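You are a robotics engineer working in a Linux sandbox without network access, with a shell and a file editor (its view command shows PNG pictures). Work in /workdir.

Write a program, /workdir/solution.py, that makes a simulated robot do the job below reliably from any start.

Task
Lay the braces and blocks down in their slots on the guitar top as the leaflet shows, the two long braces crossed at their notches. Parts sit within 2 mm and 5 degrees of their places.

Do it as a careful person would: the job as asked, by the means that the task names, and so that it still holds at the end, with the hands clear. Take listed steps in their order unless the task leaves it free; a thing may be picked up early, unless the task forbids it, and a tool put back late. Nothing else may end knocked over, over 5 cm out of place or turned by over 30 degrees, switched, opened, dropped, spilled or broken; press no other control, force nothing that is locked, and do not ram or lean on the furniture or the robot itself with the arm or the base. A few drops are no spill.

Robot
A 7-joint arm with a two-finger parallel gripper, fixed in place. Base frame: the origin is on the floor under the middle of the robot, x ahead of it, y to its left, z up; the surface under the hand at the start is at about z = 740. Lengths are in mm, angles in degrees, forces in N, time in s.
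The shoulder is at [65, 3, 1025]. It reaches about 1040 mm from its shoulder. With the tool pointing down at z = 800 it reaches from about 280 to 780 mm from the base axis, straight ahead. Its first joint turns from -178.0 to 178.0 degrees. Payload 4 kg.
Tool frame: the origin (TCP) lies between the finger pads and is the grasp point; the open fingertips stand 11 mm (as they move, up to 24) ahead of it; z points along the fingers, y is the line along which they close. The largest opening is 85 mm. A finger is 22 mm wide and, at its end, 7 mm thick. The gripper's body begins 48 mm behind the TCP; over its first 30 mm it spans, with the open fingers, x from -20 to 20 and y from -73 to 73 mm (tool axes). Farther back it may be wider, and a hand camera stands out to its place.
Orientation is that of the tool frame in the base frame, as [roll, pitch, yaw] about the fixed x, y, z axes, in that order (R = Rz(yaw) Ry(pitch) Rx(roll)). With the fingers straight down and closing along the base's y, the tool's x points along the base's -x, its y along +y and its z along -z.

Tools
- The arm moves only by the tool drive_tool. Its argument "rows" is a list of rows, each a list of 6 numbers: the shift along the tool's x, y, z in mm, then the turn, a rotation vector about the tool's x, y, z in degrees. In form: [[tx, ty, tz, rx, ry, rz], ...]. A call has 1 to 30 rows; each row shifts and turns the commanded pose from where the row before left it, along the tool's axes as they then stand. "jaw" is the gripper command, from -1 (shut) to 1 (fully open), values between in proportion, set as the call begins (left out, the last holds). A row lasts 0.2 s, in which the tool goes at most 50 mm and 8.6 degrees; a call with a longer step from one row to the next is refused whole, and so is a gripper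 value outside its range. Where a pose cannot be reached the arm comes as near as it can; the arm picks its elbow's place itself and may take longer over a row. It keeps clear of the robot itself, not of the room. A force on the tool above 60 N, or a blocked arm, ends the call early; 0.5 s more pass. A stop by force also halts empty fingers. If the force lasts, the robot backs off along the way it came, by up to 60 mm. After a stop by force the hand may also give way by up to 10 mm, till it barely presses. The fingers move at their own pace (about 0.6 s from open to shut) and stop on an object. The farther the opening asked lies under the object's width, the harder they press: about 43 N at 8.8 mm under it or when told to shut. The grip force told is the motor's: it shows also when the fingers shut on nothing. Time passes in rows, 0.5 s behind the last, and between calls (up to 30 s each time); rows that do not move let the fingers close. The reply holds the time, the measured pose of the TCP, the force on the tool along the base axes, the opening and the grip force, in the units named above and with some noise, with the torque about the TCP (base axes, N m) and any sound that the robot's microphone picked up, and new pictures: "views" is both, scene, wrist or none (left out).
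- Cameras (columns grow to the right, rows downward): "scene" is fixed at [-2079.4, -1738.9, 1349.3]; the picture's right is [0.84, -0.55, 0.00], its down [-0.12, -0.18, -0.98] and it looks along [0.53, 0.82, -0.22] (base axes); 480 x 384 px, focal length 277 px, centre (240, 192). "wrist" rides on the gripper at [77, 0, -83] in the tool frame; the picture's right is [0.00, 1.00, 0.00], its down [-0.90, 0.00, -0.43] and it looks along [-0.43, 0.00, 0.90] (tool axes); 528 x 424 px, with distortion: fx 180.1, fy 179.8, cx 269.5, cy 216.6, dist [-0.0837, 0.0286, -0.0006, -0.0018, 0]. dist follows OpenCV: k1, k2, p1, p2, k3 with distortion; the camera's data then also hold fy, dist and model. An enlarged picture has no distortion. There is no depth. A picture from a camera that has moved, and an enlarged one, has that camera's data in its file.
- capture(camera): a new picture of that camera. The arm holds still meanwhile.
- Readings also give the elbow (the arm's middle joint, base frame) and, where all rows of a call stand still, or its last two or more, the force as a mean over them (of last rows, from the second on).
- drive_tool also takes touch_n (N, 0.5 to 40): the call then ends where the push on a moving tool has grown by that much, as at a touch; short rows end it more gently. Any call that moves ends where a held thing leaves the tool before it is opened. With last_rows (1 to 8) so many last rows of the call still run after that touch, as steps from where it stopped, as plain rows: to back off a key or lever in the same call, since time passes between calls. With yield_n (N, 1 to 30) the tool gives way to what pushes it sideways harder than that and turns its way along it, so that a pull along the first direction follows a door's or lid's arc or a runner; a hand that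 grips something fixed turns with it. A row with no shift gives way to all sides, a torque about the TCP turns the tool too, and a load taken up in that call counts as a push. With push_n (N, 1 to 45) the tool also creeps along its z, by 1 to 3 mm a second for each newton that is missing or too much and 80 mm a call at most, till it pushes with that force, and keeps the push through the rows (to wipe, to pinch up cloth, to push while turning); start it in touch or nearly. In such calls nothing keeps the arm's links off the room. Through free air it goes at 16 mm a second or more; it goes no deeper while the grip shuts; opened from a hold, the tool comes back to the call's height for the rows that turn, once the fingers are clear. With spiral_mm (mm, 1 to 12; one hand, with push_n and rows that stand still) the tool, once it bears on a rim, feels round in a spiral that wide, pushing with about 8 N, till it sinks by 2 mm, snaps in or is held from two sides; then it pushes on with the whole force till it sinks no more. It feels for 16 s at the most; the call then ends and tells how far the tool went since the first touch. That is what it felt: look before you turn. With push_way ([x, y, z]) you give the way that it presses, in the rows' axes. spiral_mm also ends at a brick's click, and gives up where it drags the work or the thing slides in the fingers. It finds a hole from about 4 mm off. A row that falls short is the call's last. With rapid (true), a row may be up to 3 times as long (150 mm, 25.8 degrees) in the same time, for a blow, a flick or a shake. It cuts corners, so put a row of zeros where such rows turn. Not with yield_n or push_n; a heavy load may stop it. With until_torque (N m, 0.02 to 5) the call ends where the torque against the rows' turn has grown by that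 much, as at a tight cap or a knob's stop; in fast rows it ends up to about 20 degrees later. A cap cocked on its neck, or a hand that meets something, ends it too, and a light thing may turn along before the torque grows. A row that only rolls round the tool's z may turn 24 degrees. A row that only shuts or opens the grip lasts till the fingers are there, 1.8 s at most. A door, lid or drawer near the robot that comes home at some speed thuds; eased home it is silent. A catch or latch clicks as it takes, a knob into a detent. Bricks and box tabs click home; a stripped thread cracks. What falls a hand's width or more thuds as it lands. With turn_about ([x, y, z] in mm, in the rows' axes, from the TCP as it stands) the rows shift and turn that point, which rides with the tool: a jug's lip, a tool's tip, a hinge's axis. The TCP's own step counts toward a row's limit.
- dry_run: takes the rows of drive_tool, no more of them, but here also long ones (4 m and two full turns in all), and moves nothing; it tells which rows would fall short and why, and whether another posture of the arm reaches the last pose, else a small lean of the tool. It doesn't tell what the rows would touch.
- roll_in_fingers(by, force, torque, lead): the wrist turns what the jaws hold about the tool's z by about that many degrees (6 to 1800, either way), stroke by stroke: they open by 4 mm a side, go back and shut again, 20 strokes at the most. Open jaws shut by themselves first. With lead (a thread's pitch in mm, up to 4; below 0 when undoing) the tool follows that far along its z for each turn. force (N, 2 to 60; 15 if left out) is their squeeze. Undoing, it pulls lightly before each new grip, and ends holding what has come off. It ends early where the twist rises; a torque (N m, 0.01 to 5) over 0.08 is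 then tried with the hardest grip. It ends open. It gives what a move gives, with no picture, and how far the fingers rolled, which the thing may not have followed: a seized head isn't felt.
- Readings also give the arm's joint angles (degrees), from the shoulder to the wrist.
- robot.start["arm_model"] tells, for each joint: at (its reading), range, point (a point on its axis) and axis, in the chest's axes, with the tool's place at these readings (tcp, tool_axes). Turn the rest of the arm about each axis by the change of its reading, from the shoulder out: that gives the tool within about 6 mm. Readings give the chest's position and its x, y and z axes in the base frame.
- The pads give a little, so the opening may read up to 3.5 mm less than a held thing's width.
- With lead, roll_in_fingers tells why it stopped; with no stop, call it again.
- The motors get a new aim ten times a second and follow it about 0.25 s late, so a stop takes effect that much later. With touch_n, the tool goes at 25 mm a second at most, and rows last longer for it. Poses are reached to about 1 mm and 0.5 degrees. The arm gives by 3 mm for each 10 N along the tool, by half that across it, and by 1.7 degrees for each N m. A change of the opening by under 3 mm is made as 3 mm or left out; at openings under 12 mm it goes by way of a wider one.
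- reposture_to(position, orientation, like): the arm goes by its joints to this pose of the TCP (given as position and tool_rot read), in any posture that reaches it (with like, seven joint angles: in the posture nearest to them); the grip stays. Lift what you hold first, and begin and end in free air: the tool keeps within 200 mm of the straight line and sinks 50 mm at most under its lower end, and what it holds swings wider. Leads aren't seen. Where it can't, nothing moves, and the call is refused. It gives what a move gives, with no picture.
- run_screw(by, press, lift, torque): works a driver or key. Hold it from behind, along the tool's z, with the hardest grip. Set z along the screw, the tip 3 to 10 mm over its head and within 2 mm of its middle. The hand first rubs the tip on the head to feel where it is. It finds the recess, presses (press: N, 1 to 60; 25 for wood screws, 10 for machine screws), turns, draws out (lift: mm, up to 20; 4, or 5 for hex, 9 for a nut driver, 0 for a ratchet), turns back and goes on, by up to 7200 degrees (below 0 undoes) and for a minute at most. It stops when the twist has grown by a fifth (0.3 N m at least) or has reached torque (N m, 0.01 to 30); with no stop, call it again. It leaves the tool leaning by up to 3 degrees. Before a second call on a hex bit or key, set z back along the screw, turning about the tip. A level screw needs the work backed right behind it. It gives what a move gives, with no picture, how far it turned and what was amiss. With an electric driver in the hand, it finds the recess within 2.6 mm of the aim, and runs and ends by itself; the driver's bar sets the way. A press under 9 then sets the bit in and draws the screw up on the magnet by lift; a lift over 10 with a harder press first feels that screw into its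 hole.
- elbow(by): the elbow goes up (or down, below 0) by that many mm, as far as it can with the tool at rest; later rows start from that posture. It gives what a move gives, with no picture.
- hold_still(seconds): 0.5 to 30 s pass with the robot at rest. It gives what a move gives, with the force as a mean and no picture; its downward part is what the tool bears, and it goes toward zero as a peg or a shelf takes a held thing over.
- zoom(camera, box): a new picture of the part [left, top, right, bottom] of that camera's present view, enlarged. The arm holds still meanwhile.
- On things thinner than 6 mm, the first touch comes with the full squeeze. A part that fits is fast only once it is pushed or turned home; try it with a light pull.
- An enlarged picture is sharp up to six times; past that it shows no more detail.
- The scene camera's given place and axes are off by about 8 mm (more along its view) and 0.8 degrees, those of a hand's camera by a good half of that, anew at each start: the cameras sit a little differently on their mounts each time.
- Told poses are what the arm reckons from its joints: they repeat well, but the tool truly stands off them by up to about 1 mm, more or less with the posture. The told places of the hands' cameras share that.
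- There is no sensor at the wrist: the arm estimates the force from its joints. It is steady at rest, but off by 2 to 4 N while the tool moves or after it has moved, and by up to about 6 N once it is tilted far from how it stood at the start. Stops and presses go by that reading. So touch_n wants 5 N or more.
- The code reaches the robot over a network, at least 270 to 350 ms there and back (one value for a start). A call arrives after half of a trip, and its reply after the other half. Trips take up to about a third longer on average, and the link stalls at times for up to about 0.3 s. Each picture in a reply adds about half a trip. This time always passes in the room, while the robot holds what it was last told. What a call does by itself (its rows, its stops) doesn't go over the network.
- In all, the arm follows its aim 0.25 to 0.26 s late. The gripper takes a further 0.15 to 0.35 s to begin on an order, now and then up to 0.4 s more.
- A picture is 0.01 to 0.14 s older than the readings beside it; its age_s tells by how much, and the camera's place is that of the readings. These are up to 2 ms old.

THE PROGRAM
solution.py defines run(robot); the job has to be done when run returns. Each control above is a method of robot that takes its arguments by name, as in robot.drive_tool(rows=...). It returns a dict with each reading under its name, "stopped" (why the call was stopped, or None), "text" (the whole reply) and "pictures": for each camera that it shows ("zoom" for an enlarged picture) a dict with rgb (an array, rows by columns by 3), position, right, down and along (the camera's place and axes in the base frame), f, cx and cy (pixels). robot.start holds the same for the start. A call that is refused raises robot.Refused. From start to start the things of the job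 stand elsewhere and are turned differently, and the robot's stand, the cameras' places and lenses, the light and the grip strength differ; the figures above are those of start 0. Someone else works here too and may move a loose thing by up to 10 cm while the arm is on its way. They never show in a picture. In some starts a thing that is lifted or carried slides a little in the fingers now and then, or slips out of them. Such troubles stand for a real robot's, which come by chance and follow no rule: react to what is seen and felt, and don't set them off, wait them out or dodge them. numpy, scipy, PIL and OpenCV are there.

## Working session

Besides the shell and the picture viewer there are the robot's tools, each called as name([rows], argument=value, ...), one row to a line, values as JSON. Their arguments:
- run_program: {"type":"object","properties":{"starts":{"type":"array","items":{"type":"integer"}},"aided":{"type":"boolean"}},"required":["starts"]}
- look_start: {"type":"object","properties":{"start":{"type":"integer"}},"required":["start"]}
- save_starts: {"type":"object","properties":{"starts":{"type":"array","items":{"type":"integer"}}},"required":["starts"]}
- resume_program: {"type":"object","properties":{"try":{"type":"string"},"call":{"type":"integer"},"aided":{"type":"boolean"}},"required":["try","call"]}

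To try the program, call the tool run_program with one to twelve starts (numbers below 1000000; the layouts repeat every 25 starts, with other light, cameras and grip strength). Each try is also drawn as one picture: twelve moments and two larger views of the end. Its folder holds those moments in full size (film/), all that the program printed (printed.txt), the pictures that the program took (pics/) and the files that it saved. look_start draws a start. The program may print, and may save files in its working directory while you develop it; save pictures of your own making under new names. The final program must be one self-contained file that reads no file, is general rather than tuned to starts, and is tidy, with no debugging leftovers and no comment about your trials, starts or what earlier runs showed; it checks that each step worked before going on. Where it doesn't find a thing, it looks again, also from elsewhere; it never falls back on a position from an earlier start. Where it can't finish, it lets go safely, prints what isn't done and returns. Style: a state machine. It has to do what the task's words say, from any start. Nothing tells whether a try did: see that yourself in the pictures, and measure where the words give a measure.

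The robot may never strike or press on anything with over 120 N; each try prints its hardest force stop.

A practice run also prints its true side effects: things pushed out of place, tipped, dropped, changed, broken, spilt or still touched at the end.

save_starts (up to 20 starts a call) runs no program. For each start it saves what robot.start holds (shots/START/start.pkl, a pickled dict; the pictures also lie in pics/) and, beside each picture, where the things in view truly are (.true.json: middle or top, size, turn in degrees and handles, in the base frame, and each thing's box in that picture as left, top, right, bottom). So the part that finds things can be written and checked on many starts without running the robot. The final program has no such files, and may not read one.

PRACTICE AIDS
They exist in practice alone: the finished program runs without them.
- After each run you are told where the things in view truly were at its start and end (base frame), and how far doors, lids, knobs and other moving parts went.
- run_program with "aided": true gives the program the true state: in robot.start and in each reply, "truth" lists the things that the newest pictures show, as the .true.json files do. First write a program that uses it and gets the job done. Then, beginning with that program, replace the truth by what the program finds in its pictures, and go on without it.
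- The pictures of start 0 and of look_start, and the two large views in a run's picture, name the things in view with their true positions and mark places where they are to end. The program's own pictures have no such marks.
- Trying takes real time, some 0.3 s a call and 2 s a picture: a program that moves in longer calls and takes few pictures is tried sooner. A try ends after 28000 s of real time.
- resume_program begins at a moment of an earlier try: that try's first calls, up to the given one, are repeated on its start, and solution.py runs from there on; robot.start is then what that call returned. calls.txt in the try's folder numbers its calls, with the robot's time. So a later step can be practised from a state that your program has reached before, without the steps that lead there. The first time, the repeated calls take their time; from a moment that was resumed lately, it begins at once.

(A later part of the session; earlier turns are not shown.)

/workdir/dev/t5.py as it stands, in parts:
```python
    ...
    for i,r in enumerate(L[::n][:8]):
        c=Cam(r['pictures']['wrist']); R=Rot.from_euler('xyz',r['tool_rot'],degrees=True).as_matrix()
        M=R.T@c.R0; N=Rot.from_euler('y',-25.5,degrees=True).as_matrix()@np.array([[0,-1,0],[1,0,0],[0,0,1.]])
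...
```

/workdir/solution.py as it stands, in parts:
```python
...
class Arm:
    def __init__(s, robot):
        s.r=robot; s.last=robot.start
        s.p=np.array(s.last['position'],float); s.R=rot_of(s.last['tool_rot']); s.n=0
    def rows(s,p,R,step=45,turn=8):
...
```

```bash
cd /workdir/dev; cat > p1_geo.py <<'EOF'
"""Lay the braces and blocks into the template on the guitar top, in the leaflet's order.

The hand camera is calibrated on the template.  Each part is then found on the bench, gripped,
measured in the fingers, lined up over its slot, felt home, let go and looked at again.
Lengths are in mm, angles in degrees, poses are 4 x 4 matrices in the base frame.
"""
import itertools

import cv2
import numpy as np
from scipy.ndimage import gaussian_filter1d, map_coordinates
from scipy.spatial.transform import Rotation

# ------------------------------------------------------------------ the kit
# Board frame: origin on the bench under the mat's middle, x away from the robot, y to the neck.
BENCH_Z = 740.0
BOARD_HALF, BOARD_SHIFT, BOARD_TOP = (160.0, 223.0), 2.5, 12.0
MAT_TOP, SLOT_FLOOR, SLOT_PLAY = 18.4, 15.4, 0.8
MAT_OUTLINE = [(-202.5, 0), (-200, 36), (-190, 75), (-170, 107), (-150, 123), (-120, 136),
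               (-90, 140), (-60, 138), (-30, 130), (0, 117), (30, 104), (55, 100), (80, 102),
               (110, 106), (135, 108), (160, 102), (180, 87), (195, 66), (203, 42), (206, 0)]
SOUND_HOLE = (0.0, 82.0, 41.0)
NOTCH_AT, NOTCH_WIDTH = 15.0, 11.5
REST_HEIGHT = 10.0
LEAFLET_SIZE = (193.0, 420.0, 265.0)

# kind: length, width, height, length and end height of the scallops, colour
KINDS = {
    "flat strip": (130, 16, 8, 0, 0, "light"),
    "square cleat": (17, 17, 7, 0, 0, "dark"),
    "bridge plate": (74, 22, 4, 0, 0, "dark"),
    "short brace": (46, 7, 11, 14, 5, "light"),
    "thick brace": (190, 12, 17, 42, 6, "light"),
    "tone bar": (125, 8, 13, 36, 5, "light"),
    "long lower brace": (290, 9, 16, 45, 5, "light"),
    "long upper brace": (290, 9, 16, 45, 5, "light"),
    "tail block": (62, 15, 40, 0, 0, "dark"),
    "neck block": (55, 28, 40, 0, 0, "dark"),
}
LOWER, UPPER, PLATE = "long lower brace", "long upper brace", "bridge plate"

# The slots in the leaflet's order: kind, x, y, heading (for a long brace, towards its notch).
SLOTS = [
    ("flat strip", 0.0, 162.0, 0), ("square cleat", -62.1, -162.8, 45), (PLATE, 0.0, -61.6, 0),
    ("short brace", -52.0, 103.3, 90), ("short brace", 52.0, 103.3, 90),
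    ("short brace", -71.0, -20.6, -42), ("short brace", 71.0, -20.6, 42),
    ("short brace", -103.1, -58.6, -42), ("short brace", 103.1, -58.6, 42),
    ("thick brace", 0.0, 138.1, 0), ("tone bar", 18.0, -108.7, -24), ("tone bar", -4.0, -142.7, -24),
    (LOWER, 10.1, -7.9, 132), (UPPER, -10.1, -7.9, 48),
    ("tail block", 0.0, -188.7, 0), ("neck block", 0.0, 189.7, 0),
]

# ------------------------------------------------------------------ the robot
UPPER_ARM, FOREARM, HAND_LENGTH = 421.0, 314.4, 309.5
CAMERA_PLACE, CAMERA_TILT = (76.7, 0.0, -83.5), 25.5
FINGER_HALF, FINGER_THICK = 11.0, 7.5
PICTURE_SIZE = (528, 424)


# ------------------------------------------------------------------ poses
def pose(place=(0, 0, 0), yaw=0.0, pitch=0.0, roll=0.0):
    out = np.eye(4)
    out[:3, :3] = Rotation.from_euler("ZYX", [yaw, pitch, roll], degrees=True).as_matrix()
    out[:3, 3] = place
    return out


def twist(six):
    """The pose for a shift and a rotation vector."""
    out = np.eye(4)
    out[:3, :3] = cv2.Rodrigues(np.radians(np.asarray(six[3:6], float)))[0]
    out[:3, 3] = six[:3]
    return out


def untwist(T):
    return np.r_[T[:3, 3], Rotation.from_matrix(T[:3, :3]).as_rotvec(degrees=True)]


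def inv(T):
    return np.linalg.inv(T)


def apply(T, points):
    return np.asarray(points, float) @ T[:3, :3].T + T[:3, 3]


def heading(T):
    return float(np.degrees(np.arctan2(T[1, 0], T[0, 0])))


def wrap(angle, period=360.0):
    return (angle + period / 2) % period - period / 2


def shifted(T, by):
    out = T.copy()
    out[:3, 3] += by
    return out


def raised(T, by):
    return shifted(T, (0, 0, by))


def moved(T, six):
    """T shifted along, and turned about its own origin in, the base axes."""
    out = shifted(T, six[:3])
    out[:3, :3] = twist(six)[:3, :3] @ T[:3, :3]
    return out


FLIP = np.diag([1.0, -1.0, -1.0, 1.0])
MOUNT = pose(CAMERA_PLACE, pitch=-CAMERA_TILT) @ pose(yaw=90)


def hand(place, yaw, lean=0.0, roll=0.0):
    """Fingers down, the camera on the side `yaw`; they lean towards that side by `lean`."""
    return pose(place, yaw, -lean, roll) @ FLIP


def hand_angles(T):
    yaw, pitch, roll = Rotation.from_matrix((T @ FLIP)[:3, :3]).as_euler("ZYX", degrees=True)
    return yaw, -pitch, roll


def aimed(target, yaw, lean, distance):
    """The hand's pose that has `target` on the camera's axis at that distance."""
    T = hand((0, 0, 0), yaw, lean)
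    return shifted(T, np.asarray(target, float) - apply(T @ MOUNT, (0, 0, distance)))


def tip_length(opening):
    return float(np.interp(opening, [0, 13, 26, 43, 65, 85], [24.0, 24.1, 23.7, 22.0, 17.8, 10.9]))


def solve(residuals, x0, sigma, prior=None, scale=1.0, rounds=4):
    """Robust Gauss-Newton; x is drawn towards `prior` with the spreads `sigma`."""
    x, sigma = np.array(x0, float), np.asarray(sigma, float)
    prior = np.zeros_like(x) if prior is None else prior
    for _ in range(rounds):
        r = residuals(x)
        J = np.stack([(residuals(x + d) - r) / 0.01 for d in 0.01 * np.eye(len(x))], 1)
        w = 1 / (1 + (r / scale) ** 2) / scale ** 2
        x -= np.linalg.solve(J.T @ (J * w[:, None]) + np.diag(sigma ** -2.0),
                             J.T @ (w * r) + (x - prior) / sigma ** 2)
    return x


# ------------------------------------------------------------------ solids
def corners(low, high):
    return np.array(list(itertools.product(*zip(low, high))), float)


class Shape:
    """A profile in x and z, drawn out along y.  The origin is the middle of its foot."""

    def __init__(self, kind):
        self.length, self.width, self.height, scallop, end, self.colour = KINDS[kind]
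        half, top = self.length / 2, self.height
        rise = [(half - scallop * t, end + (top - end) * t ** 1.6) for t in np.linspace(0, 1, 5)]
        rise = rise if scallop else [(half, top)]
        left, right = NOTCH_AT - NOTCH_WIDTH / 2, NOTCH_AT + NOTCH_WIDTH / 2
        under = [(left, 0), (left, top / 2), (right, top / 2), (right, 0)] if kind == UPPER else []
        over = [(right, top), (right, top / 2), (left, top / 2), (left, top)] if kind == LOWER else []
        self.profile = np.array([(-half, 0)] + under + [(half, 0)] + rise + over
                                + [(-x, z) for x, z in rise[::-1]], float)
        self.flat = half - scallop
        self.size = np.array([self.length, self.width, self.height], float)
        self.corners = corners((-half, -self.width / 2, 0), (half, self.width / 2, top))
        sides = [np.insert(self.profile, 1, s * self.width / 2, axis=1) for s in (-1, 1)]
        count = len(self.profile)
        self.faces = sides + [np.array([sides[0][i - 1], sides[0][i], sides[1][i], sides[1][i - 1]])
                              for i in range(count)]
        self._sample_edges(sides)

    def _sample_edges(self, sides):
        """Points on the convex edges, each with its direction and its two faces' normals."""
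        steps = np.roll(sides[0], -1, 0) - sides[0]
        normals = np.cross((0, -1, 0), steps) * -1
        normals /= np.linalg.norm(normals, axis=1)[:, None]
        edges = []
        for i, normal in enumerate(normals):
            for side, sign in zip(sides, (-1, 1)):
                edges.append((side[i], side[i] + steps[i], normal, (0, sign, 0)))
            if normals[i - 1] @ steps[i] < -0.2 * np.linalg.norm(steps[i]):
                edges.append((sides[0][i], sides[1][i], normals[i - 1], normal))
        rows = []
        for a, b, first, second in edges:
            length = np.linalg.norm(b - a)
            count = int(np.ceil(length / (1.0 if length < 30 else 2.5)))
            rows += [np.r_[a + (b - a) * t / length, (b - a) / length, first, second]
                     for t in (np.arange(count) + 0.5) * length / count if 0.7 < t < length - 0.7]
        self.points, self.tangents, self.first, self.second = np.split(np.array(rows), 4, axis=1)


SHAPES = {kind: Shape(kind) for kind in KINDS}
REST_BARS = [corners((x - 5, -17, 0), (x + 5, 17, REST_HEIGHT)) for x in (-22.5, 22.5)]
REST_BARS.append(corners((-22, -10, 0), (22, 10, 4)))


def finger_solids(opening, margin=0.0):
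    """The gripper as convex point sets in the tool frame."""
    tip, gap, m = tip_length(opening), opening / 2, margin
    solids = [corners((-40 - m, -45 - m, -130), (40 + m, 45 + m, -50 + m))]
    for s in (-1, 1):
        solids.append(corners((-FINGER_HALF - m, s * (gap - m), tip - 40),
                              (FINGER_HALF + m, s * (gap + FINGER_THICK + m), tip + m)))
        solids.append(np.vstack([
            corners((-14 - m, s * (gap + 3 - m), tip - 24), (14 + m, s * (gap + 12 + m), tip - 16 + m)),
            corners((-20 - m, s * (gap + 1 - m), tip - 50), (20 + m, s * (gap + 30 + m), tip - 38)),
            corners((-20 - m, s * 5, -85), (20 + m, s * (max(gap + 32, 58) + m), -70))]))
    return solids


EOF
cat > p2_vis.py <<'EOF'
# ------------------------------------------------------------------ pictures
class View:
    """A picture of the hand camera, with the camera's pose corrected by `mount_error`."""

    def __init__(self, picture, opening, mount_error):
        self.rgb = np.asarray(picture["rgb"], np.float32)
        self.focal = np.array([picture["f"], picture.get("fy", picture["f"])], float)
        self.centre = np.array([picture["cx"], picture["cy"]], float) - 0.5
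        self.dist = np.asarray(picture.get("dist", np.zeros(5)), float)
        u, _, vt = np.linalg.svd(np.array([picture[k] for k in ("right", "down", "along")], float).T)
        told = np.eye(4)
        told[:3, :3], told[:3, 3] = u @ vt, picture["position"]
        self.tool, self.opening = told @ inv(MOUNT), opening
        self.correct(mount_error)
        red, green, blue = np.moveaxis(cv2.GaussianBlur(self.rgb, (0, 0), 0.8), 2, 0)
        self.warm, self.yellow = red - green, red - blue
        self.woodiness = self.warm / (red + green + 10)
        self.blueness = (blue - np.maximum(red, green)) / (blue + green + 10)
        self.paleness = blue / (red + 5)
        self.brightness = green

    def correct(self, mount_error):
        self.camera = self.tool @ MOUNT @ twist(mount_error)
        self.eye = self.camera[:3, 3]

    def project(self, points, camera=None):
        camera = self.camera if camera is None else camera
        local = (np.asarray(points, float) - camera[:3, 3]) @ camera[:3, :3]
        flat = local[..., :2] / np.maximum(local[..., 2:], 2.0)
        if self.dist.any():
            k1, k2, p1, p2 = self.dist[:4]
            x, y = flat[..., 0], flat[..., 1]
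            r = np.minimum(x * x + y * y, 5.0)
            gain = 1 + k1 * r + k2 * r * r
            flat = np.stack([x * gain + 2 * p1 * x * y + p2 * (r + 2 * x * x),
                             y * gain + 2 * p2 * x * y + p1 * (r + 2 * y * y)], -1)
        return np.clip(flat * self.focal + self.centre, -2e4, 2e4)

    def onto_level(self, pixels, z):
        """Where the rays of these pixels meet the height z."""
        flat = (np.asarray(pixels, float).reshape(-1, 2) - self.centre) / self.focal
        if self.dist.any():
            flat = cv2.undistortPoints(flat[:, None], np.eye(3), self.dist)[:, 0]
        rays = np.c_[flat, np.ones(len(flat))] @ self.camera[:3, :3].T
        return self.eye + rays * ((z - self.eye[2]) / np.minimum(rays[:, 2:], -0.05))

    def inside(self, pixels, margin=0.0):
        rows, cols = self.warm.shape
        return ((pixels >= margin) & (pixels <= np.array([cols, rows]) - 1 - margin)).all(-1)

    def sample(self, image, pixels):
        return map_coordinates(image, [pixels[..., 1], pixels[..., 0]], order=1, mode="nearest")

    def lookup(self, mask, pixels):
        rows, cols = mask.shape
        at = np.clip(np.rint(pixels), 0, (cols - 1, rows - 1)).astype(int)
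        return mask[at[..., 1], at[..., 0]]

    def paint(self, solids=(), faces=(), grow=0):
        """The mask of convex point sets and of flat polygons, given in the base frame."""
        mask = np.zeros(self.warm.shape, np.uint8)
        for points in solids:
            if self.dist.any():
                points = (points[:, None] + (points[None] - points[:, None])
                          * np.array([0, 0.25, 0.5])[:, None, None, None]).reshape(-1, 3)
            hull = cv2.convexHull(np.rint(self.project(points) * 16).astype(np.int32))
            cv2.fillConvexPoly(mask, hull, 1, cv2.LINE_8, 4)
        for points in faces:
            cv2.fillPoly(mask, [np.rint(self.project(points) * 16).astype(np.int32)], 1, cv2.LINE_8, 4)
        if grow:
            mask = cv2.dilate(mask, np.ones((2 * grow + 1,) * 2, np.uint8))
        return mask > 0

    def paint_part(self, kind, T, grow=0):
        return self.paint(faces=[apply(T, face) for face in SHAPES[kind].faces], grow=grow)

    def fingers(self, margin=2.0):
        return self.paint([apply(self.tool, s) for s in finger_solids(self.opening, margin)])

    def edge_frames(self, points, tangents, outwards):
        """Pixels of edge points, their outward normals and the pixels per mm across the edge."""
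        pixels = self.project(points)
        along = self.project(points + 0.1 * tangents) - pixels
        normals = along[:, ::-1] * (1, -1) / (np.linalg.norm(along, axis=1)[:, None] + 1e-9)
        side = ((self.project(points + 0.1 * outwards) - pixels) * normals).sum(1)
        zoom = self.focal[0] / np.maximum((points - self.eye) @ self.camera[:3, 2], 2.0)
        return pixels, normals * np.where(side < 0, -1, 1)[:, None], zoom

    def find_edges(self, image, pixels, normals, reach):
        """The steepest fall of `image` along each normal: how far off it is, and how steep."""
        span = float(np.max(reach)) + 3
        steps = np.arange(-span, span + 0.25, 0.5)
        line = pixels[:, None] + normals[:, None] * steps[:, None]
        aside = normals[:, None, ::-1] * (1.5, -1.5)
        profile = sum(self.sample(image, line + k * aside) for k in (-1, 0, 1)) / 3
        fall = -2 * gaussian_filter1d(profile, 1.6, order=1, axis=1, mode="nearest")
        peak = (fall >= np.roll(fall, 1, 1)) & (fall > np.roll(fall, -1, 1))
        nearness = 1 - 0.5 * (steps / reach[:, None]) ** 2
        rated = np.where(peak & (nearness >= 0.5), fall * nearness, 0)
        best, rows = np.clip(rated.argmax(1), 1, len(steps) - 2), np.arange(len(pixels))
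        a, b, c = fall[rows, best - 1], fall[rows, best], fall[rows, best + 1]
        offset = steps[best] + 0.5 * np.clip(0.5 * (a - c) / np.minimum(a - 2 * b + c, -1e-6), -1, 1)
        return offset, np.where(rated[rows, best] > 0, b, 0)


# ------------------------------------------------------------------ the template in a picture
def slot_pose(board, slot):
    _, x, y, angle = SLOTS[slot]
    return board @ pose((x, y, SLOT_FLOOR), angle)


def slot_rims():
    """Points on the slots' rims in the board frame, with direction, outward normal and slot."""
    rows = []
    for slot, (kind, *_) in enumerate(SLOTS):
        T, half = slot_pose(np.eye(4), slot), SHAPES[kind].size[:2] / 2 + SLOT_PLAY
        for axis, sign in itertools.product((0, 1), (-1, 1)):
            out, along, span = sign * np.eye(3)[axis], np.eye(3)[1 - axis], half[1 - axis] - 2
            for t in np.linspace(-span, span, max(4, int(span * 0.7))):
                if kind not in (LOWER, UPPER) or axis == 0 or abs(t - NOTCH_AT) > 9:
                    point = apply(T, out * half[axis] + along * t + (0, 0, MAT_TOP - SLOT_FLOOR))
                    rows.append(np.r_[point, T[:3, :3] @ along, T[:3, :3] @ out, slot])
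    rows = np.array(rows)
    return rows[:, :3], rows[:, 3:6], rows[:, 6:9], rows[:, 9].astype(int)


RIM, RIM_ALONG, RIM_OUT, RIM_SLOT = slot_rims()
MAT_POLYGON = np.array([(x, y, MAT_TOP) for y, x in MAT_OUTLINE]
                       + [(-x, y, MAT_TOP) for y, x in MAT_OUTLINE[-2:0:-1]])
BOARD_BOX = corners((-BOARD_HALF[0], BOARD_SHIFT - BOARD_HALF[1], 0),
                    (BOARD_HALF[0], BOARD_SHIFT + BOARD_HALF[1], BOARD_TOP))


def rim_marks(view, board, hidden, reach):
    """The floors' borders that the view shows: board points, found pixels, normals, share found."""
    far_wall = ((apply(inv(board), view.eye) - RIM) * RIM_OUT).sum(1) < 0
    points = RIM - np.outer(far_wall, (0, 0, MAT_TOP - SLOT_FLOOR))
    turn = board[:3, :3].T
    pixels, normals, zoom = view.edge_frames(apply(board, points), RIM_ALONG @ turn, RIM_OUT @ turn)
    seen = view.inside(pixels, 6) & ~view.lookup(hidden, pixels)
    seen &= (view.eye[2] - board[2, 3]) > 0.45 * np.linalg.norm(apply(board, points) - view.eye, axis=1)
    points, pixels, normals, zoom = points[seen], pixels[seen], normals[seen], zoom[seen]
    if len(points) < 10:
        return points[:0], pixels[:0], normals[:0], 0.0
    offset, steep = view.find_edges(view.yellow, pixels, normals, np.maximum(reach * zoom, 1.5))
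    pixels = pixels + normals * offset[:, None]
    beyond = pixels + normals * np.maximum(2.5, 1.2 * zoom)[:, None]
    good = (steep > max(3.0, 0.3 * np.median(steep))) & (view.sample(view.yellow, beyond) < 0)
    return points[good], pixels[good], normals[good], float(good.mean())


def blue_patch(view):
    """The points of the largest blue patch at the mat's height, and whether it is seen whole."""
    fingers = view.fingers(4)
    blue = (view.blueness > 0.05) & (view.brightness > 35) & ~fingers
    blue = cv2.morphologyEx(blue.astype(np.uint8), cv2.MORPH_OPEN, np.ones((3, 3), np.uint8))
    blue = cv2.morphologyEx(blue, cv2.MORPH_CLOSE, np.ones((15, 15), np.uint8))
    best = None
    for outline in cv2.findContours(blue, cv2.RETR_EXTERNAL, cv2.CHAIN_APPROX_NONE)[0]:
        points = view.onto_level(outline[:, 0], BENCH_Z + MAT_TOP)[:, :2].astype(np.float32)
        area = cv2.contourArea(points)
        if 15e3 < area < 140e3 and np.hypot(*points.mean(0)) < 950 and (best is None or area > best[0]):
            best = area, points
    return None if best is None else best[1]


def place_template(view, guess, shift, turn):
    """The board's pose near `guess` at which the mat and its slots match the view best."""
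    grid = np.stack(np.meshgrid(np.arange(-280, 281, 2.0), np.arange(-280, 281, 2.0), indexing="ij"), -1)
    pixels = view.project(apply(guess, np.dstack([grid, np.full(grid.shape[:2], MAT_TOP)])))
    known = view.inside(pixels) & ~view.lookup(view.fingers(4), pixels)
    seen = np.where(known, np.clip(view.sample(view.blueness, pixels) / 0.08, -1, 1), 0).astype(np.float32)
    edge, best = int(shift / 2), (-np.inf, None)
    for angle in turn:
        T, model = pose(yaw=angle), np.zeros(seen.shape, np.float32)
        polygons = [(MAT_POLYGON * (1.15, 1.1, 1), -1.0), (MAT_POLYGON, 0.5)]
        polygons += [(apply(slot_pose(np.eye(4), i), SHAPES[s[0]].corners[[0, 2, 6, 4]]), -2.0)
                     for i, s in enumerate(SLOTS)]
        for points, value in polygons:
            cv2.fillPoly(model, [np.rint((apply(T, points)[:, 1::-1] + 280) * 8).astype(np.int32)],
                         value, cv2.LINE_8, 4)
        match = cv2.matchTemplate(cv2.copyMakeBorder(seen, *[edge] * 4, cv2.BORDER_CONSTANT), model, cv2.TM_CCORR)
        _, score, _, (col, row) = cv2.minMaxLoc(match)
        if score > best[0]:
            best = score, guess @ pose((2.0 * (row - edge), 2.0 * (col - edge), 0), angle)
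    return best[1]


def calibrate(views, boards):
    """The board's pose and the camera's mount error from views with rough board poses."""
    marks = []
    for view, board in zip(views, boards):
        view.correct(np.zeros(6))
        marks.append(register(view, board, view.fingers(6), (8, 8, 10, 1, 1, 2), (4, 3, 2, 1))[1])
    x = np.zeros(9 + 3 * len(views))

    def board_of(x):
        return boards[0] @ pose((x[6], x[7], 0), x[8])

    def residuals(x):
        out = []
        for i, (view, (points, pixels, normals, _)) in enumerate(zip(views, marks)):
            camera = shifted(view.tool @ MOUNT @ twist(x[:6]), x[9 + 3 * i:12 + 3 * i])
            out.append(((view.project(apply(board_of(x), points), camera) - pixels) * normals).sum(1))
        return np.concatenate(out)

    sigma = [10] * 3 + [1] * 3 + [30, 30, 5] + [0.08] * 3 * len(views)
    for scale in (10.0, 2.0, 0.6):
        x = solve(residuals, x, sigma, scale=scale, rounds=3)
    for view in views:
        view.correct(x[:6])
    good = min(m[3] for m in marks) > 0.6 and np.median(np.abs(residuals(x))) < 0.6
    return (board_of(x), x[:6]) if good else None


def register(view, board, hidden, sigma, reaches):
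    """Where the board lies as this view sees it, with the marks that tell so."""
    x, marks = np.zeros(6), None
    pivot = pose(view.onto_level(view.centre, board[2, 3] + MAT_TOP)[0])
    local = inv(pivot) @ board
    for reach in reaches:
        marks = points, pixels, normals, _ = rim_marks(view, moved(pivot, x) @ local, hidden, reach)
        if len(points) >= 10:
            x = solve(lambda y: ((view.project(apply(moved(pivot, y) @ local, points)) - pixels)
                                 * normals).sum(1), x, sigma, scale=0.6 * reach, rounds=3)
    return moved(pivot, x) @ local, marks


EOF
cat > p3_arm.py <<'EOF'
# ------------------------------------------------------------------ the arm
class Blocked(Exception):
    """A move that cannot be made, or that was stopped on its way."""


class Arm:
    """Moves the tool to poses, and keeps track of the pose that is commanded."""

    def __init__(self, robot):
        self.robot = robot
        self.shoulder = np.array(robot.start["chest position"], float)
        self.shoulder[:2] += robot.start["arm_model"]["point"][0][:2]
        self.mount_error = np.zeros(6)
        self.biases = []
        self.note(robot.start)
        self.command = self.tool

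    def note(self, reply):
        self.reply, self.opening = reply, float(reply["opening"])
        roll, pitch, yaw = reply["tool_rot"]
        bias = np.mean(self.biases[-12:], 0) if self.biases else 0.0
        self.tool = pose(np.array(reply["position"], float) + bias, yaw, pitch, roll)
        return reply

    # -------------------------------------------------------------- reach
    def bearing(self, T):
        wrist = apply(T, (0, 0, -HAND_LENGTH)) - self.shoulder
        return float(np.degrees(np.arctan2(wrist[1], wrist[0])))

    def joints(self, T):
        """Stretch from shoulder to wrist, and the last two joints, with the elbow up."""
        wrist = T[:3, 3] - HAND_LENGTH * T[:3, 2] - self.shoulder
        stretch, out = np.linalg.norm(wrist), np.hypot(wrist[0], wrist[1])
        dip = np.arccos(np.clip((stretch ** 2 + FOREARM ** 2 - UPPER_ARM ** 2) / (2 * stretch * FOREARM), -1, 1))
        slope = np.arctan2(wrist[2], out) - dip
        forearm = np.r_[wrist[:2] / out * np.cos(slope), np.sin(slope)] @ T[:3, :3]
        return stretch, np.degrees(np.arccos(forearm[2])), np.degrees(np.arctan2(forearm[1], forearm[0]))

    def reaches(self, T, slack=0.0):
        stretch, bend, spin = self.joints(T)
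        return 255 + slack < stretch < 729 - slack and 8 < bend < 114 - slack / 3 and abs(spin) < 166 - slack

    # -------------------------------------------------------------- moves
    def path(self, goals, speed=45.0, start=None):
        """Poses one row apart through the goals, never turning the wrist through its stop."""
        def numbers(T):
            yaw, lean, roll = hand_angles(T)
            return np.r_[T[:3, 3], self.bearing(T) + wrap(yaw - self.bearing(T)), lean, roll]

        poses, here = [], numbers(self.command if start is None else start)
        for goal in goals:
            change = numbers(goal) - here
            need = max(np.linalg.norm(change[:3]) / speed, np.abs(change[3:]).sum() / 8.0, 1e-6)
            ramp = np.arange(1, int(np.ceil(need)) + (3 if need > 1 else 1))
            steps = np.minimum(np.minimum(ramp, ramp[::-1]), 2.0)
            for part in np.cumsum(steps) / steps.sum():
                at = here + change * part
                poses.append(hand(at[:3], *at[3:]))
            here = here + change
        return poses

    def rows(self, poses):
        chain = [self.command] + list(poses)
        return [untwist(inv(a) @ b).round(4).tolist() for a, b in zip(chain, chain[1:])]

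    def drive(self, poses, **options):
        """Run the poses as rows.  Tells whether the robot ended the call early."""
        for first in range(0, len(poses), 30):
            chunk = poses[first:first + 30]
            reply = self.note(self.robot.drive_tool(rows=self.rows(chunk), **options))
            self.command = self.tool if reply["stopped"] else chunk[-1]
            if reply["stopped"]:
                return True
        return False

    def move(self, *goals, speed=45.0, **options):
        """Go through free air.  Raises Blocked where the arm does not get there."""
        poses = self.path(goals, speed)
        for first in range(0, len(poses), 30):
            chunk = poses[first:first + 30]
            stopped = self.drive(chunk, **options)
            miss = untwist(inv(chunk[-1]) @ self.tool)
            self.command = self.tool
            if stopped or np.linalg.norm(miss[:3]) > 15 or np.linalg.norm(miss[3:]) > 3:
                raise Blocked(self.reply["stopped"] or "the arm fell short of a pose")

    def set_jaws(self, opening, rows=2):
        self.drive([self.command] * rows, jaw=jaw_for(opening))

    def feel(self, goal, force=6.0, step=2.0):
        """Creep to the goal, and tell whether a touch ended that."""
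        return self.drive(self.path([goal], step), touch_n=force)

    def unwind(self, T):
        """Go by the joints to T, into the posture with the elbow up and the wrist mid-range."""
        roll, pitch, yaw = Rotation.from_matrix(T[:3, :3]).as_euler("xyz", degrees=True)
        like = [self.bearing(T), 15, 0, 85, 0, 75, float(self.joints(T)[2])]
        self.note(self.robot.reposture_to(position=T[:3, 3].tolist(), orientation=[roll, pitch, yaw], like=like))
        self.command = self.tool

    # -------------------------------------------------------------- pictures
    def look(self, points=None, box=None):
        """An enlarged picture that takes in these points, or this box of the camera's view."""
        if points is not None:
            pixels = View(dict(self.robot.start["pictures"]["wrist"], rgb=np.zeros((2, 2, 3))), 0, np.zeros(6)
                          ).project(points, self.tool @ MOUNT @ twist(self.mount_error))
            box = np.r_[pixels.min(0), pixels.max(0)]
        size = np.array(PICTURE_SIZE, float)
        low, high = np.clip(box[:2], 0, size), np.clip(box[2:], 0, size)
        half = size * np.clip(((high - low) / size).max(), 1 / 6, 1) / 2
        middle = np.clip((low + high) / 2, half, size - half)
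        reply = self.robot.zoom(camera="wrist", box=[int(round(v)) for v in np.r_[middle - half, middle + half]])
        view = View(reply["pictures"]["zoom"], self.opening, self.mount_error)
        self.biases.append(view.tool[:3, 3] - np.array(self.reply["position"], float))
        self.tool = view.tool
        return view


def jaw_for(opening):
    return float(np.clip(opening / 42.5 - 1, -1, 1))


EOF
cat > x_survey.py <<'EOF'
import pickle
def run(robot):
    arm=Arm(robot); D={}
    v=View(robot.start['pictures']['wrist'],85,np.zeros(6)); b=blue_patch(v)
    az=np.degrees(np.arctan2(b[:,1].mean(),b[:,0].mean()-60)); print('az',az)
    pol=lambda r,a,z:(60+r*np.cos(np.radians(a)),r*np.sin(np.radians(a)),z)
    T=arm.tool.copy(); a0=arm.bearing(T); T[:3,3]=pol(370,a0,1085); d=(T[:3,3]-arm.tool[:3,3])/6
    arm.drive([shifted(arm.tool,d*i) for i in range(1,7)])
    arm.unwind(hand(pol(400,az,1070),az,15)); print(arm.reply['joint angles'])
    v=arm.look(box=[0,0,528,424]); D['first']=v; b=blue_patch(v)
    c=cv2.minAreaRect(b)[0]; board=place_template(v,pose((*c,BENCH_Z),az),60,np.arange(-180,180,4.)); print(board[:3,3],heading(board))
    h=heading(board); vs=[];bs=[]
    for yaw,lean,dist,at in [(0,22,300,(-20,0)),(100,15,260,(0,0)),(50,0,190,(0,90)),(-50,0,190,(0,-90)),(-100,15,260,(0,0))]:
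        arm.move(aimed(apply(board,(*at,MAT_TOP)),h+yaw,lean,dist))
        v=arm.look(box=[100,70,430,335]); vs.append(v); bs.append(place_template(v,board,24,np.arange(-4,4.1,1.)))
    D['cal']=(vs,bs); board,arm.mount_error=calibrate(vs,bs); print('cal',board[:3,3],heading(board),arm.mount_error)
    T=hand(apply(board,(60,45,MAT_TOP+24+12)),h); arm.move(raised(T,50),T,jaw=-1); arm.feel(raised(T,-18)); print('mat',arm.tool[2,3]-24,arm.reply['stopped'])
    arm.move(raised(T,150),jaw=1)
    D['board']=board; D['err']=arm.mount_error; D['survey']=[]
    for u,w in [(-80,-310),(130,-330),(20,-500),(0,0),(-80,310),(130,330),(20,480)]:
        P=apply(board,(u,w,0)); az=np.degrees(np.arctan2(P[1],P[0]-60)); T=aimed(P,h,25,330)
        while not arm.reaches(T,3): T=shifted(T,-10*np.array([np.cos(np.radians(az)),np.sin(np.radians(az)),0]))
        arm.move(T); D['survey'].append(arm.look(box=[45,0,485,353])); print(u,w,arm.reply['joint angles'],np.round(arm.joints(T)))
    D['truth']=arm.reply.get('truth'); D['side']=[]
    if SIDE:
      for t in D['truth']+[]: pass
      for P,yaw in SIDE:
        T=aimed(P,yaw,-12,190); arm.move(raised(arm.tool,0) if arm.tool[2,3]>900 else raised(arm.tool,40)); arm.move(raised(T,50),T)
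        D['side'].append(arm.look(corners(np.array(P)-[70,70,0],np.array(P)+[70,70,0])))
    pk=lambda v:dict(rgb=v.rgb.astype(np.uint8),f=v.focal[0],cx=v.centre[0]+.5,cy=v.centre[1]+.5,position=(v.tool@MOUNT)[:3,3],right=(v.tool@MOUNT)[:3,0],down=(v.tool@MOUNT)[:3,1],along=(v.tool@MOUNT)[:3,2],opening=v.opening)
    D['first']=pk(D['first']); D['cal']=([pk(v) for v in vs],bs); D['survey']=[pk(v) for v in D['survey']]; D['side']=[pk(v) for v in D['side']]
    pickle.dump(D,open('d.pkl','wb'))
EOF
cat p1_geo.py p2_vis.py p3_arm.py x_survey.py > ../solution.py
echo "SIDE=[((434,-237,745),85),((334,-237,745),85),((465,-285,745),-85),((550,-380,755),-40),((458,-388,755),20),((332,-312,742),-30),((383,-332,742),-100),((435,311,745),-90),((535,311,745),-90),((496,355,745),90),((556,355,745),90),((325,385,745),80),((528,489,745),50)]" >> ../solution.py
cat p1_geo.py p2_vis.py p3_arm.py > lib.py; python3 - <<'EOF'
from lib import *
import pickle
for s in range(25):
    d=pickle.load(open(f'../shots/{s}/start.pkl','rb')); v=View(d['pictures']['wrist'],85,np.zeros(6)); b=blue_patch(v)
    print(s,None if b is None else (np.round(b.mean(0)).tolist(),int(cv2.contourArea(b)/1e3)),end='; ')
class R: start=d
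a=Arm(R); print(a.joints(hand((440,51,950),-70,20)),a.joints(hand((407,58,926),150,0)),np.round(untwist(inv(v.tool)@a.tool),2))
s=SHAPES['short brace']; print(s.points[:2],s.first[:2],len(s.points))
EOF
```

```text
0 ([414.0, -285.0], 71); 1 ([437.0, -17.0], 82); 2 ([440.0, -49.0], 55); 3 ([348.0, 354.0], 89); 4 ([493.0, 136.0], 34); 5 ([381.0, 320.0], 89); 6 ([284.0, 421.0], 77); 7 ([283.0, 339.0], 18); 8 ([287.0, 464.0], 55); 9 ([230.0, 458.0], 15); 10 ([445.0, 160.0], 79); 11 ([286.0, 426.0], 73); 12 ([267.0, 443.0], 62); 13 ([375.0, 396.0], 85); 14 ([454.0, 79.0], 79); 15 ([344.0, 337.0], 58); 16 ([333.0, 360.0], 68); 17 ([450.0, 54.0], 68); 18 ([433.0, -19.0], 87); 19 ([343.0, 418.0], 86); 20 ([535.0, 144.0], 64); 21 ([500.0, 106.0], 81); 22 ([498.0, 60.0], 72); 23 ([430.0, 327.0], 55); 24 ([370.0, 347.0], 53); (np.float64(433.02189552814497), np.float64(57.26090472585975), np.float64(-107.37282741198979)) (np.float64(410.08229661861776), np.float64(51.29143022460748), np.float64(140.51090406517872)) [ 0.02  0.64  0.22 -0.02  0.01  0.07]
[[-21.78947368  -3.5          0.        ]
 [-19.36842105  -3.5          0.        ]] [[ 0. -0. -1.]
 [ 0. -0. -1.]] 148
```

run_program(starts=[17])

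```text
start 17: the program crashed; ended at 62 s after 30 calls; force stops 0; side effects: none; picture: runs/008_start17/film.png
truly, at the start (base frame, mm): long lower brace middle [435.0, 311.0, 748.0], turned 1.0 degrees; long upper brace middle [434.0, -237.0, 748.0], turned 0.0 degrees; thick brace middle [496.0, 355.0, 749.0], turned 0.0 degrees; tone bar middle [465.0, -285.0, 747.0], turned 178.0 degrees; tone bar middle [748.0, -314.0, 747.0], turned 32.0 degrees; short brace middle [383.0, -332.0, 745.0], turned -10.0 degrees; short brace middle [427.0, 412.0, 745.0], turned -15.0 degrees; short brace middle [594.0, -281.0, 745.0], turned -22.0 degrees; short brace middle [509.0, 398.0, 745.0], turned 25.0 degrees; short brace middle [677.0, -216.0, 745.0], turned -6.0 degrees; short brace middle [605.0, 402.0, 745.0], turned 35.0 degrees; flat strip middle [528.0, 489.0, 744.0], turned 148.0 degrees; neck block middle [550.0, -380.0, 760.0], turned -164.0 degrees; tail block middle [458.0, -388.0, 760.0], turned -103.0 degrees; bridge plate middle [325.0, 385.0, 752.0], turned -11.0 degrees; square cleat middle [332.0, -312.0, 743.0], turned -68.0 degrees
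truly, at the end (base frame, mm): long lower brace middle [435.0, 311.0, 748.0], turned 1.0 degrees; long upper brace middle [434.0, -237.0, 748.0], turned 0.0 degrees; thick brace middle [496.0, 355.0, 749.0], turned 0.0 degrees; short brace middle [427.0, 412.0, 745.0], turned -15.0 degrees; short brace middle [509.0, 398.0, 745.0], turned 25.0 degrees; short brace middle [605.0, 402.0, 745.0], turned 35.0 degrees; flat strip middle [528.0, 489.0, 744.0], turned 148.0 degrees; neck block middle [550.0, -380.0, 760.0], turned -164.0 degrees; tail block middle [458.0, -388.0, 760.0], turned -103.0 degrees; bridge plate middle [325.0, 385.0, 752.0], turned -11.0 degrees; plate rest middle [325.0, 385.0, 745.0], turned -11.0 degrees
az 7.912673
[-5.4, 2.5, -13.6, 101.7, 0.7, 60.8, -0.4]
[449.54779133  33.29471547 740.        ] -0.08732700347900335
cal [452.30349555  31.50072383 740.        ] -0.07804418237148537 [ 0.92232768 -2.99993362 -7.24877865 -0.22192328  0.05588708  0.00824927]
mat 758.3293352900042 stopped in row 11: the force on the tool changed by as much as was asked; the commanded pose now lies on the row's line, as far along as the tool got
-80 -310 [-62.0, 9.8, 0.2, 119.3, -33.0, 43.8, 84.6] [383.  43.  84.]
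130 -330 [-39.4, 27.6, 0.4, 92.2, -23.5, 42.9, 54.5] [515.  43.  54.]
20 -500 [-62.3, 35.3, -0.3, 78.3, -26.3, 56.9, 74.7] [573.  57.  75.]
0 0 [-16.6, -0.4, -24.2, 130.5, 7.7, 25.3, -13.9] [318.  25. -14.]
-80 310 [39.0, 20.4, -35.4, 108.7, 44.8, 55.4, -98.6] [432.  48. -87.]
130 330 [25.7, 36.9, -32.9, 82.2, 46.9, 57.1, -74.1] [555.  49. -58.]
20 480 [48.6, 44.0, -31.2, 68.2, 48.3, 70.2, -87.3] [610.  62. -74.]
Traceback (most recent call last):
  File "solution.py", line 591, in run
    for t in D['truth']+[]: pass
             ~~~~~~~~~~^~~
TypeError: unsupported operand type(s) for +: 'NoneType' and 'list'
```

```bash
cd /workdir/dev; sed -i "/for t in D\['truth'\]/d; s/    if SIDE:/    if abs(robot.start['position'][0]-457.4)<1:/; s/; print(u,w,arm.reply.*//" x_survey.py; tail -1 ../solution.py > side.txt; cat p1_geo.py p2_vis.py p3_arm.py x_survey.py side.txt > ../solution.py
```

```text
(no output)
```

run_program(starts=[17,0,1,9,11,19], aided=true)

```text
start 17: the program crashed; ended at 141 s after 68 calls; force stops 0; side effects: none; picture: runs/009_start17/film.png
truly, at the start (base frame, mm): long lower brace middle [435.0, 311.0, 748.0], turned 1.0 degrees; long upper brace middle [434.0, -237.0, 748.0], turned 0.0 degrees; thick brace middle [496.0, 355.0, 749.0], turned 0.0 degrees; tone bar middle [465.0, -285.0, 747.0], turned 178.0 degrees; tone bar middle [748.0, -314.0, 747.0], turned 32.0 degrees; short brace middle [383.0, -332.0, 745.0], turned -10.0 degrees; short brace middle [427.0, 412.0, 745.0], turned -15.0 degrees; short brace middle [594.0, -281.0, 745.0], turned -22.0 degrees; short brace middle [509.0, 398.0, 745.0], turned 25.0 degrees; short brace middle [677.0, -216.0, 745.0], turned -6.0 degrees; short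 brace middle [605.0, 402.0, 745.0], turned 35.0 degrees; flat strip middle [528.0, 489.0, 744.0], turned 148.0 degrees; neck block middle [550.0, -380.0, 760.0], turned -164.0 degrees; tail block middle [458.0, -388.0, 760.0], turned -103.0 degrees; bridge plate middle [325.0, 385.0, 752.0], turned -11.0 degrees; square cleat middle [332.0, -312.0, 743.0], turned -68.0 degrees
truly, at the end (base frame, mm): long lower brace middle [435.0, 311.0, 748.0], turned 1.0 degrees; long upper brace middle [434.0, -237.0, 748.0], turned 0.0 degrees; thick brace middle [496.0, 355.0, 749.0], turned 0.0 degrees; tone bar middle [465.0, -285.0, 747.0], turned 178.0 degrees; tone bar middle [748.0, -314.0, 747.0], turned 32.0 degrees; short brace middle [427.0, 412.0, 745.0], turned -15.0 degrees; short brace middle [509.0, 398.0, 745.0], turned 25.0 degrees; short brace middle [677.0, -216.0, 745.0], turned -6.0 degrees; short brace middle [605.0, 402.0, 745.0], turned 35.0 degrees; flat strip middle [528.0, 489.0, 744.0], turned 148.0 degrees; neck block middle [550.0, -380.0, 760.0], turned -164.0 degrees; tail block middle [458.0, -388.0, 760.0], turned -103.0 degrees; bridge plate middle [325.0, 385.0, 752.0], turned -11.0 degrees; plate rest middle [325.0, 385.0, 745.0], turned -11.0 degrees
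az 7.912673
[-5.4, 2.5, -13.6, 101.7, 0.7, 60.8, -0.4]
[449.54779133  33.29471547 740.        ] -0.08732700347900335
cal [452.1698981   31.55066318 740.        ] -0.08849941142213409 [ 0.87569787 -2.85343364 -7.23802267 -0.21680477  0.06910793  0.02636305]
mat 758.4883201019612 stopped in row 11: the force on the tool changed by as much as was asked; the commanded pose now lies on the row's line, as far along as the tool got
Traceback (most recent call last):
  File "solution.py", line 592, in run
    T=aimed(P,yaw,-12,190); arm.move(raised(arm.tool,0) if arm.tool[2,3]>900 else raised(arm.tool,40)); arm.move(raised(T,50),T)
                                                                                                        ~~~~~~~~^^^^^^^^^^^^^^^^
  File "solution.py", line 528, in move
    raise Blocked(self.reply["stopped"] or "the arm fell short of a pose")
<run_path>.Blocked: the arm fell short of a pose

start 0: the program ran to its end; ended at 62 s after 30 calls; force stops 0; side effects: none; picture: runs/009_start0/film.png
truly, at the start (base frame, mm): long lower brace middle [588.0, -111.0, 748.0], turned -47.0 degrees; long upper brace middle [209.0, -448.0, 748.0], turned -47.0 degrees; thick brace middle [651.0, -109.0, 749.0], turned -36.0 degrees; tone bar middle [347.0, -633.0, 747.0], turned -59.0 degrees; short brace middle [679.0, -3.0, 745.0], turned -22.0 degrees; short brace middle [684.0, -62.0, 745.0], turned -41.0 degrees; short brace middle [731.0, -114.0, 745.0], turned -30.0 degrees; flat strip middle [799.0, -31.0, 744.0], turned -34.0 degrees; neck block middle [375.0, -753.0, 760.0], turned 104.0 degrees; bridge plate middle [566.0, 33.0, 752.0], turned -46.0 degrees; plate rest middle [566.0, 33.0, 745.0], turned -46.0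 degrees
truly, at the end (base frame, mm): long lower brace middle [588.0, -111.0, 748.0], turned -47.0 degrees; long upper brace middle [209.0, -448.0, 748.0], turned -47.0 degrees; thick brace middle [651.0, -109.0, 749.0], turned -36.0 degrees; short brace middle [679.0, -3.0, 745.0], turned -22.0 degrees; short brace middle [684.0, -62.0, 745.0], turned -41.0 degrees; short brace middle [731.0, -114.0, 745.0], turned -30.0 degrees; flat strip middle [799.0, -31.0, 744.0], turned -34.0 degrees; neck block middle [375.0, -753.0, 760.0], turned 104.0 degrees; plate rest middle [566.0, 33.0, 745.0], turned -46.0 degrees
az -38.827686
[-47.3, 2.3, -8.5, 101.7, 0.3, 61.1, -0.1]
[ 411.65280337 -300.8878365   740.        ] -46.82768630981446
cal [ 414.36114064 -298.74416869  740.        ] -45.177916621330056 [ 0.47452226 -6.87110502 -0.83426944 -0.79657536 -0.19297144 -0.4124652 ]
mat 758.4322809745042 stopped in row 10: the force on the tool changed by as much as was asked; the commanded pose now lies on the row's line, as far along as the tool got

start 1: the program ran to its end; ended at 63 s after 30 calls; force stops 0; side effects: none; picture: runs/009_start1/film.png
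truly, at the start (base frame, mm): long lower brace middle [417.0, 249.0, 748.0], turned 5.0 degrees; long upper brace middle [426.0, -274.0, 748.0], turned 2.0 degrees; tone bar middle [471.0, -330.0, 747.0], turned -174.0 degrees; tone bar middle [400.0, -245.0, 747.0], turned -1.0 degrees; short brace middle [305.0, -361.0, 745.0], turned -22.0 degrees; short brace middle [581.0, -335.0, 745.0], turned 7.0 degrees; short brace middle [576.0, 297.0, 745.0], turned -17.0 degrees; short brace middle [652.0, -298.0, 745.0], turned 26.0 degrees; neck block middle [719.0, -399.0, 760.0], turned 155.0 degrees; tail block middle [393.0, -523.0, 760.0], turned -79.0 degrees; square cleat middle [521.0, -432.0, 743.0], turned 43.0 degrees; bracing leaflet middle [762.0, -45.0, 873.0], turned -84.0 degrees
truly, at the end (base frame, mm): long lower brace middle [417.0, 249.0, 748.0], turned 5.0 degrees; long upper brace middle [426.0, -274.0, 748.0], turned 2.0 degrees; thick brace middle [523.0, 414.0, 749.0], turned 180.0 degrees; short brace middle [484.0, 297.0, 745.0], turned -28.0 degrees; short brace middle [576.0, 297.0, 745.0], turned -17.0 degrees; short brace middle [527.0, 359.0, 745.0], turned -3.0 degrees; flat strip middle [345.0, 401.0, 744.0], turned 0.0 degrees; neck block middle [719.0, -399.0, 760.0], turned 155.0 degrees; tail block middle [393.0, -523.0, 760.0], turned -79.0 degrees; bridge plate middle [318.0, 322.0, 752.0], turned -5.0 degrees; plate rest middle [318.0, 322.0, 745.0], turned -5.0 degrees
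az -2.5193527
[-11.8, 2.2, -9.2, 101.8, 0.1, 60.9, -0.1]
[455.90638548 -19.53061583 740.        ] 1.480647325515747
cal [452.96162996 -17.69377837 740.        ] -0.038987092823981745 [-2.9164586  -3.12156755 10.72326448 -0.70490593  0.23379747  0.34522143]
mat 758.8490455847077 stopped in row 10: the force on the tool changed by as much as was asked; the commanded pose now lies on the row's line, as far along as the tool got

start 9: the program ran to its end; ended at 62 s after 30 calls; force stops 0; side effects: none; picture: runs/009_start9/film.png
truly, at the start (base frame, mm): long lower brace middle [203.0, 697.0, 748.0], turned 51.0 degrees; long upper brace middle [520.0, 249.0, 748.0], turned 43.0 degrees; thick brace middle [133.0, 697.0, 749.0], turned 50.0 degrees; tone bar middle [803.0, 207.0, 747.0], turned -98.0 degrees; tone bar middle [603.0, 292.0, 747.0], turned 45.0 degrees; short brace middle [28.0, 678.0, 745.0], turned 53.0 degrees; short brace middle [624.0, 198.0, 745.0], turned 43.0 degrees; short brace middle [64.0, 732.0, 745.0], turned 17.0 degrees; short brace middle [594.0, 226.0, 745.0], turned 17.0 degrees; short brace middle [227.0, 818.0, 745.0], turned 66.0 degrees; flat strip middle [-36.0, 785.0, 744.0], turned -72.0 degrees; neck block middle [703.0, 273.0, 760.0], turned 43.0 degrees; tail block middle [665.0, 169.0, 760.0], turned 98.0 degrees; bridge plate middle [29.0, 591.0, 752.0], turned 43.0 degrees; plate rest middle [29.0, 591.0, 745.0], turned 43.0 degrees
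truly, at the end (base frame, mm): long lower brace middle [203.0, 697.0, 748.0], turned 51.0 degrees; long upper brace middle [520.0, 249.0, 748.0], turned 43.0 degrees; thick brace middle [133.0, 697.0, 749.0], turned 50.0 degrees; short brace middle [28.0, 678.0, 745.0], turned 53.0 degrees; short brace middle [64.0, 732.0, 745.0], turned 17.0 degrees; short brace middle [227.0, 818.0, 745.0], turned 66.0 degrees; flat strip middle [-36.0, 785.0, 744.0], turned -72.0 degrees; neck block middle [703.0, 273.0, 760.0], turned 43.0 degrees; plate rest middle [29.0, 591.0, 745.0], turned 43.0 degrees
az 69.58642
[64.3, 2.1, -5.4, 102.1, 0.4, 60.8, -0.2]
[335.75038811 451.19699483 740.        ] 45.586418151855476
cal [333.80892945 449.6207066  740.        ] 45.00121625742941 [-0.58493397 -2.09956023  7.39186639 -0.28590218 -0.04356682  0.32261377]
mat 758.0308028406945 stopped in row 11: the force on the tool changed by as much as was asked; the commanded pose now lies on the row's line, as far along as the tool got

start 11: the program ran to its end; ended at 62 s after 30 calls; force stops 0; side effects: none; picture: runs/009_start11/film.png
truly, at the start (base frame, mm): long lower brace middle [120.0, 618.0, 748.0], turned 43.0 degrees; long upper brace middle [509.0, 230.0, 748.0], turned 47.0 degrees; tone bar middle [291.0, 151.0, 747.0], turned -42.0 degrees; tone bar middle [494.0, 16.0, 747.0], turned -160.0 degrees; short brace middle [501.0, 161.0, 745.0], turned 19.0 degrees; short brace middle [625.0, 205.0, 745.0], turned 54.0 degrees; short brace middle [549.0, 199.0, 745.0], turned 80.0 degrees; neck block middle [762.0, 236.0, 760.0], turned -43.0 degrees; tail block middle [558.0, 107.0, 760.0], turned 35.0 degrees; square cleat middle [451.0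, 104.0, 743.0], turned -165.0 degrees
truly, at the end (base frame, mm): long lower brace middle [120.0, 618.0, 748.0], turned 43.0 degrees; long upper brace middle [509.0, 230.0, 748.0], turned 47.0 degrees; thick brace middle [160.0, 724.0, 749.0], turned 50.0 degrees; short brace middle [18.0, 626.0, 745.0], turned 69.0 degrees; short brace middle [22.0, 675.0, 745.0], turned 44.0 degrees; short brace middle [105.0, 752.0, 745.0], turned 23.0 degrees; flat strip middle [-21.0, 762.0, 744.0], turned -81.0 degrees; neck block middle [762.0, 236.0, 760.0], turned -43.0 degrees; tail block middle [558.0, 107.0, 760.0], turned 35.0 degrees; bridge plate middle [-42.0, 568.0, 752.0], turned 26.0 degrees; plate rest middle [-42.0, 568.0, 745.0], turned 26.0 degrees
az 62.04799
[40.3, 3.0, -22.7, 101.2, 1.7, 61.2, -1.5]
[290.08414897 413.44817423 740.        ] 46.04798889160156
cal [296.94627253 414.04719747 740.        ] 45.138301539375696 [ 1.87972194 -1.07260735 -8.75430112  0.11627174  0.58053153 -0.22021539]
mat 758.0813605283453 stopped in row 11: the force on the tool changed by as much as was asked; the commanded pose now lies on the row's line, as far along as the tool got

start 19: the program ran to its end; ended at 64 s after 30 calls; force stops 0; side effects: none; picture: runs/009_start19/film.png
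truly, at the start (base frame, mm): long lower brace middle [202.0, 626.0, 748.0], turned 41.0 degrees; long upper brace middle [610.0, 239.0, 748.0], turned 54.0 degrees; thick brace middle [187.0, 673.0, 749.0], turned 45.0 degrees; tone bar middle [576.0, 27.0, 747.0], turned 69.0 degrees; tone bar middle [611.0, 454.0, 747.0], turned -50.0 degrees; short brace middle [557.0, 79.0, 745.0], turned 42.0 degrees; short brace middle [488.0, 187.0, 745.0], turned 40.0 degrees; short brace middle [671.0, 206.0, 745.0], turned 46.0 degrees; neck block middle [733.0, 192.0, 760.0], turned 139.0 degrees; tail block middle [644.0, 130.0, 760.0], turned 41.0 degrees; square cleat middle [714.0, 94.0, 743.0], turned 48.0 degrees
truly, at the end (base frame, mm): long lower brace middle [202.0, 626.0, 748.0], turned 41.0 degrees; long upper brace middle [610.0, 239.0, 748.0], turned 54.0 degrees; thick brace middle [187.0, 673.0, 749.0], turned 45.0 degrees; short brace middle [64.0, 660.0, 745.0], turned 56.0 degrees; short brace middle [113.0, 648.0, 745.0], turned 48.0 degrees; short brace middle [165.0, 742.0, 745.0], turned 73.0 degrees; flat strip middle [111.0, 844.0, 744.0], turned 15.0 degrees; neck block middle [733.0, 192.0, 760.0], turned 139.0 degrees; tail block middle [644.0, 130.0, 760.0], turned 41.0 degrees; bridge plate middle [25.0, 583.0, 752.0], turned 51.0 degrees; plate rest middle [25.0, 583.0, 745.0], turned 51.0 degrees
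az 55.840115
[39.9, 2.8, -16.5, 101.3, 1.1, 61.3, -0.5]
[367.75642676 418.28594765 740.        ] 43.84011459350585
cal [369.01423806 413.0630983  740.        ] 44.969855243456855 [ 3.09649885  3.1922284   0.92585691 -0.22972385  0.08023615 -0.10776007]
mat 758.3917317248762 stopped in row 11: the force on the tool changed by as much as was asked; the commanded pose now lies on the row's line, as far along as the tool got
```

```bash
cd /workdir/dev; cat > dl.py <<'EOF'
from lib import *
import json,glob,pickle
def load(f,err,opening=85):
    d=json.load(open(f[:-4]+'.json')); d['rgb']=cv2.imread(f)[:,:,::-1]; return View(d,opening,err)
def draw(v,kind,T,im=None,col=(255,0,255),k=1):
    im=cv2.resize(v.rgb.astype(np.uint8)[:,:,::-1],None,fx=k,fy=k,interpolation=cv2.INTER_CUBIC) if im is None else im
    for f in SHAPES[kind].faces: cv2.polylines(im,[np.rint(((v.project(apply(T,f))+.5)*k-.5)*16).astype(np.int32)],True,col,1,cv2.LINE_AA,4)
    return im
def sheet(ims,n,path='../pics/a.png',size=None):
    if size: ims=[cv2.resize(i,size,interpolation=cv2.INTER_AREA) for i in ims]
    ims=list(ims)+[ims[0]*0]*(-len(ims)%n); cv2.imwrite(path,np.vstack([np.hstack(ims[i:i+n]) for i in range(0,len(ims),n)]))
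def truth(s):
    th={}
    for c in ('scene','wrist'):
        for t in json.load(open(f'../shots/{s%25}/pics/000_{c}.true.json'))['things']: th[(t['name'],tuple(t['centre']))]=t
    return list(th.values())
EOF
cat > t6.py <<'EOF'
from dl import *
err=np.array([0.876,-2.853,-7.238,-0.217,0.069,0.026])
fs=sorted(glob.glob('../runs/009_start17/pics/*zoom.png')); print(len(fs))
vs=[load(f,err) for f in fs[13:]]
sheet([v.rgb.astype(np.uint8)[:,:,::-1] for v in vs],4,size=(396,318))
EOF
python3 t6.py
```

```text
25
```

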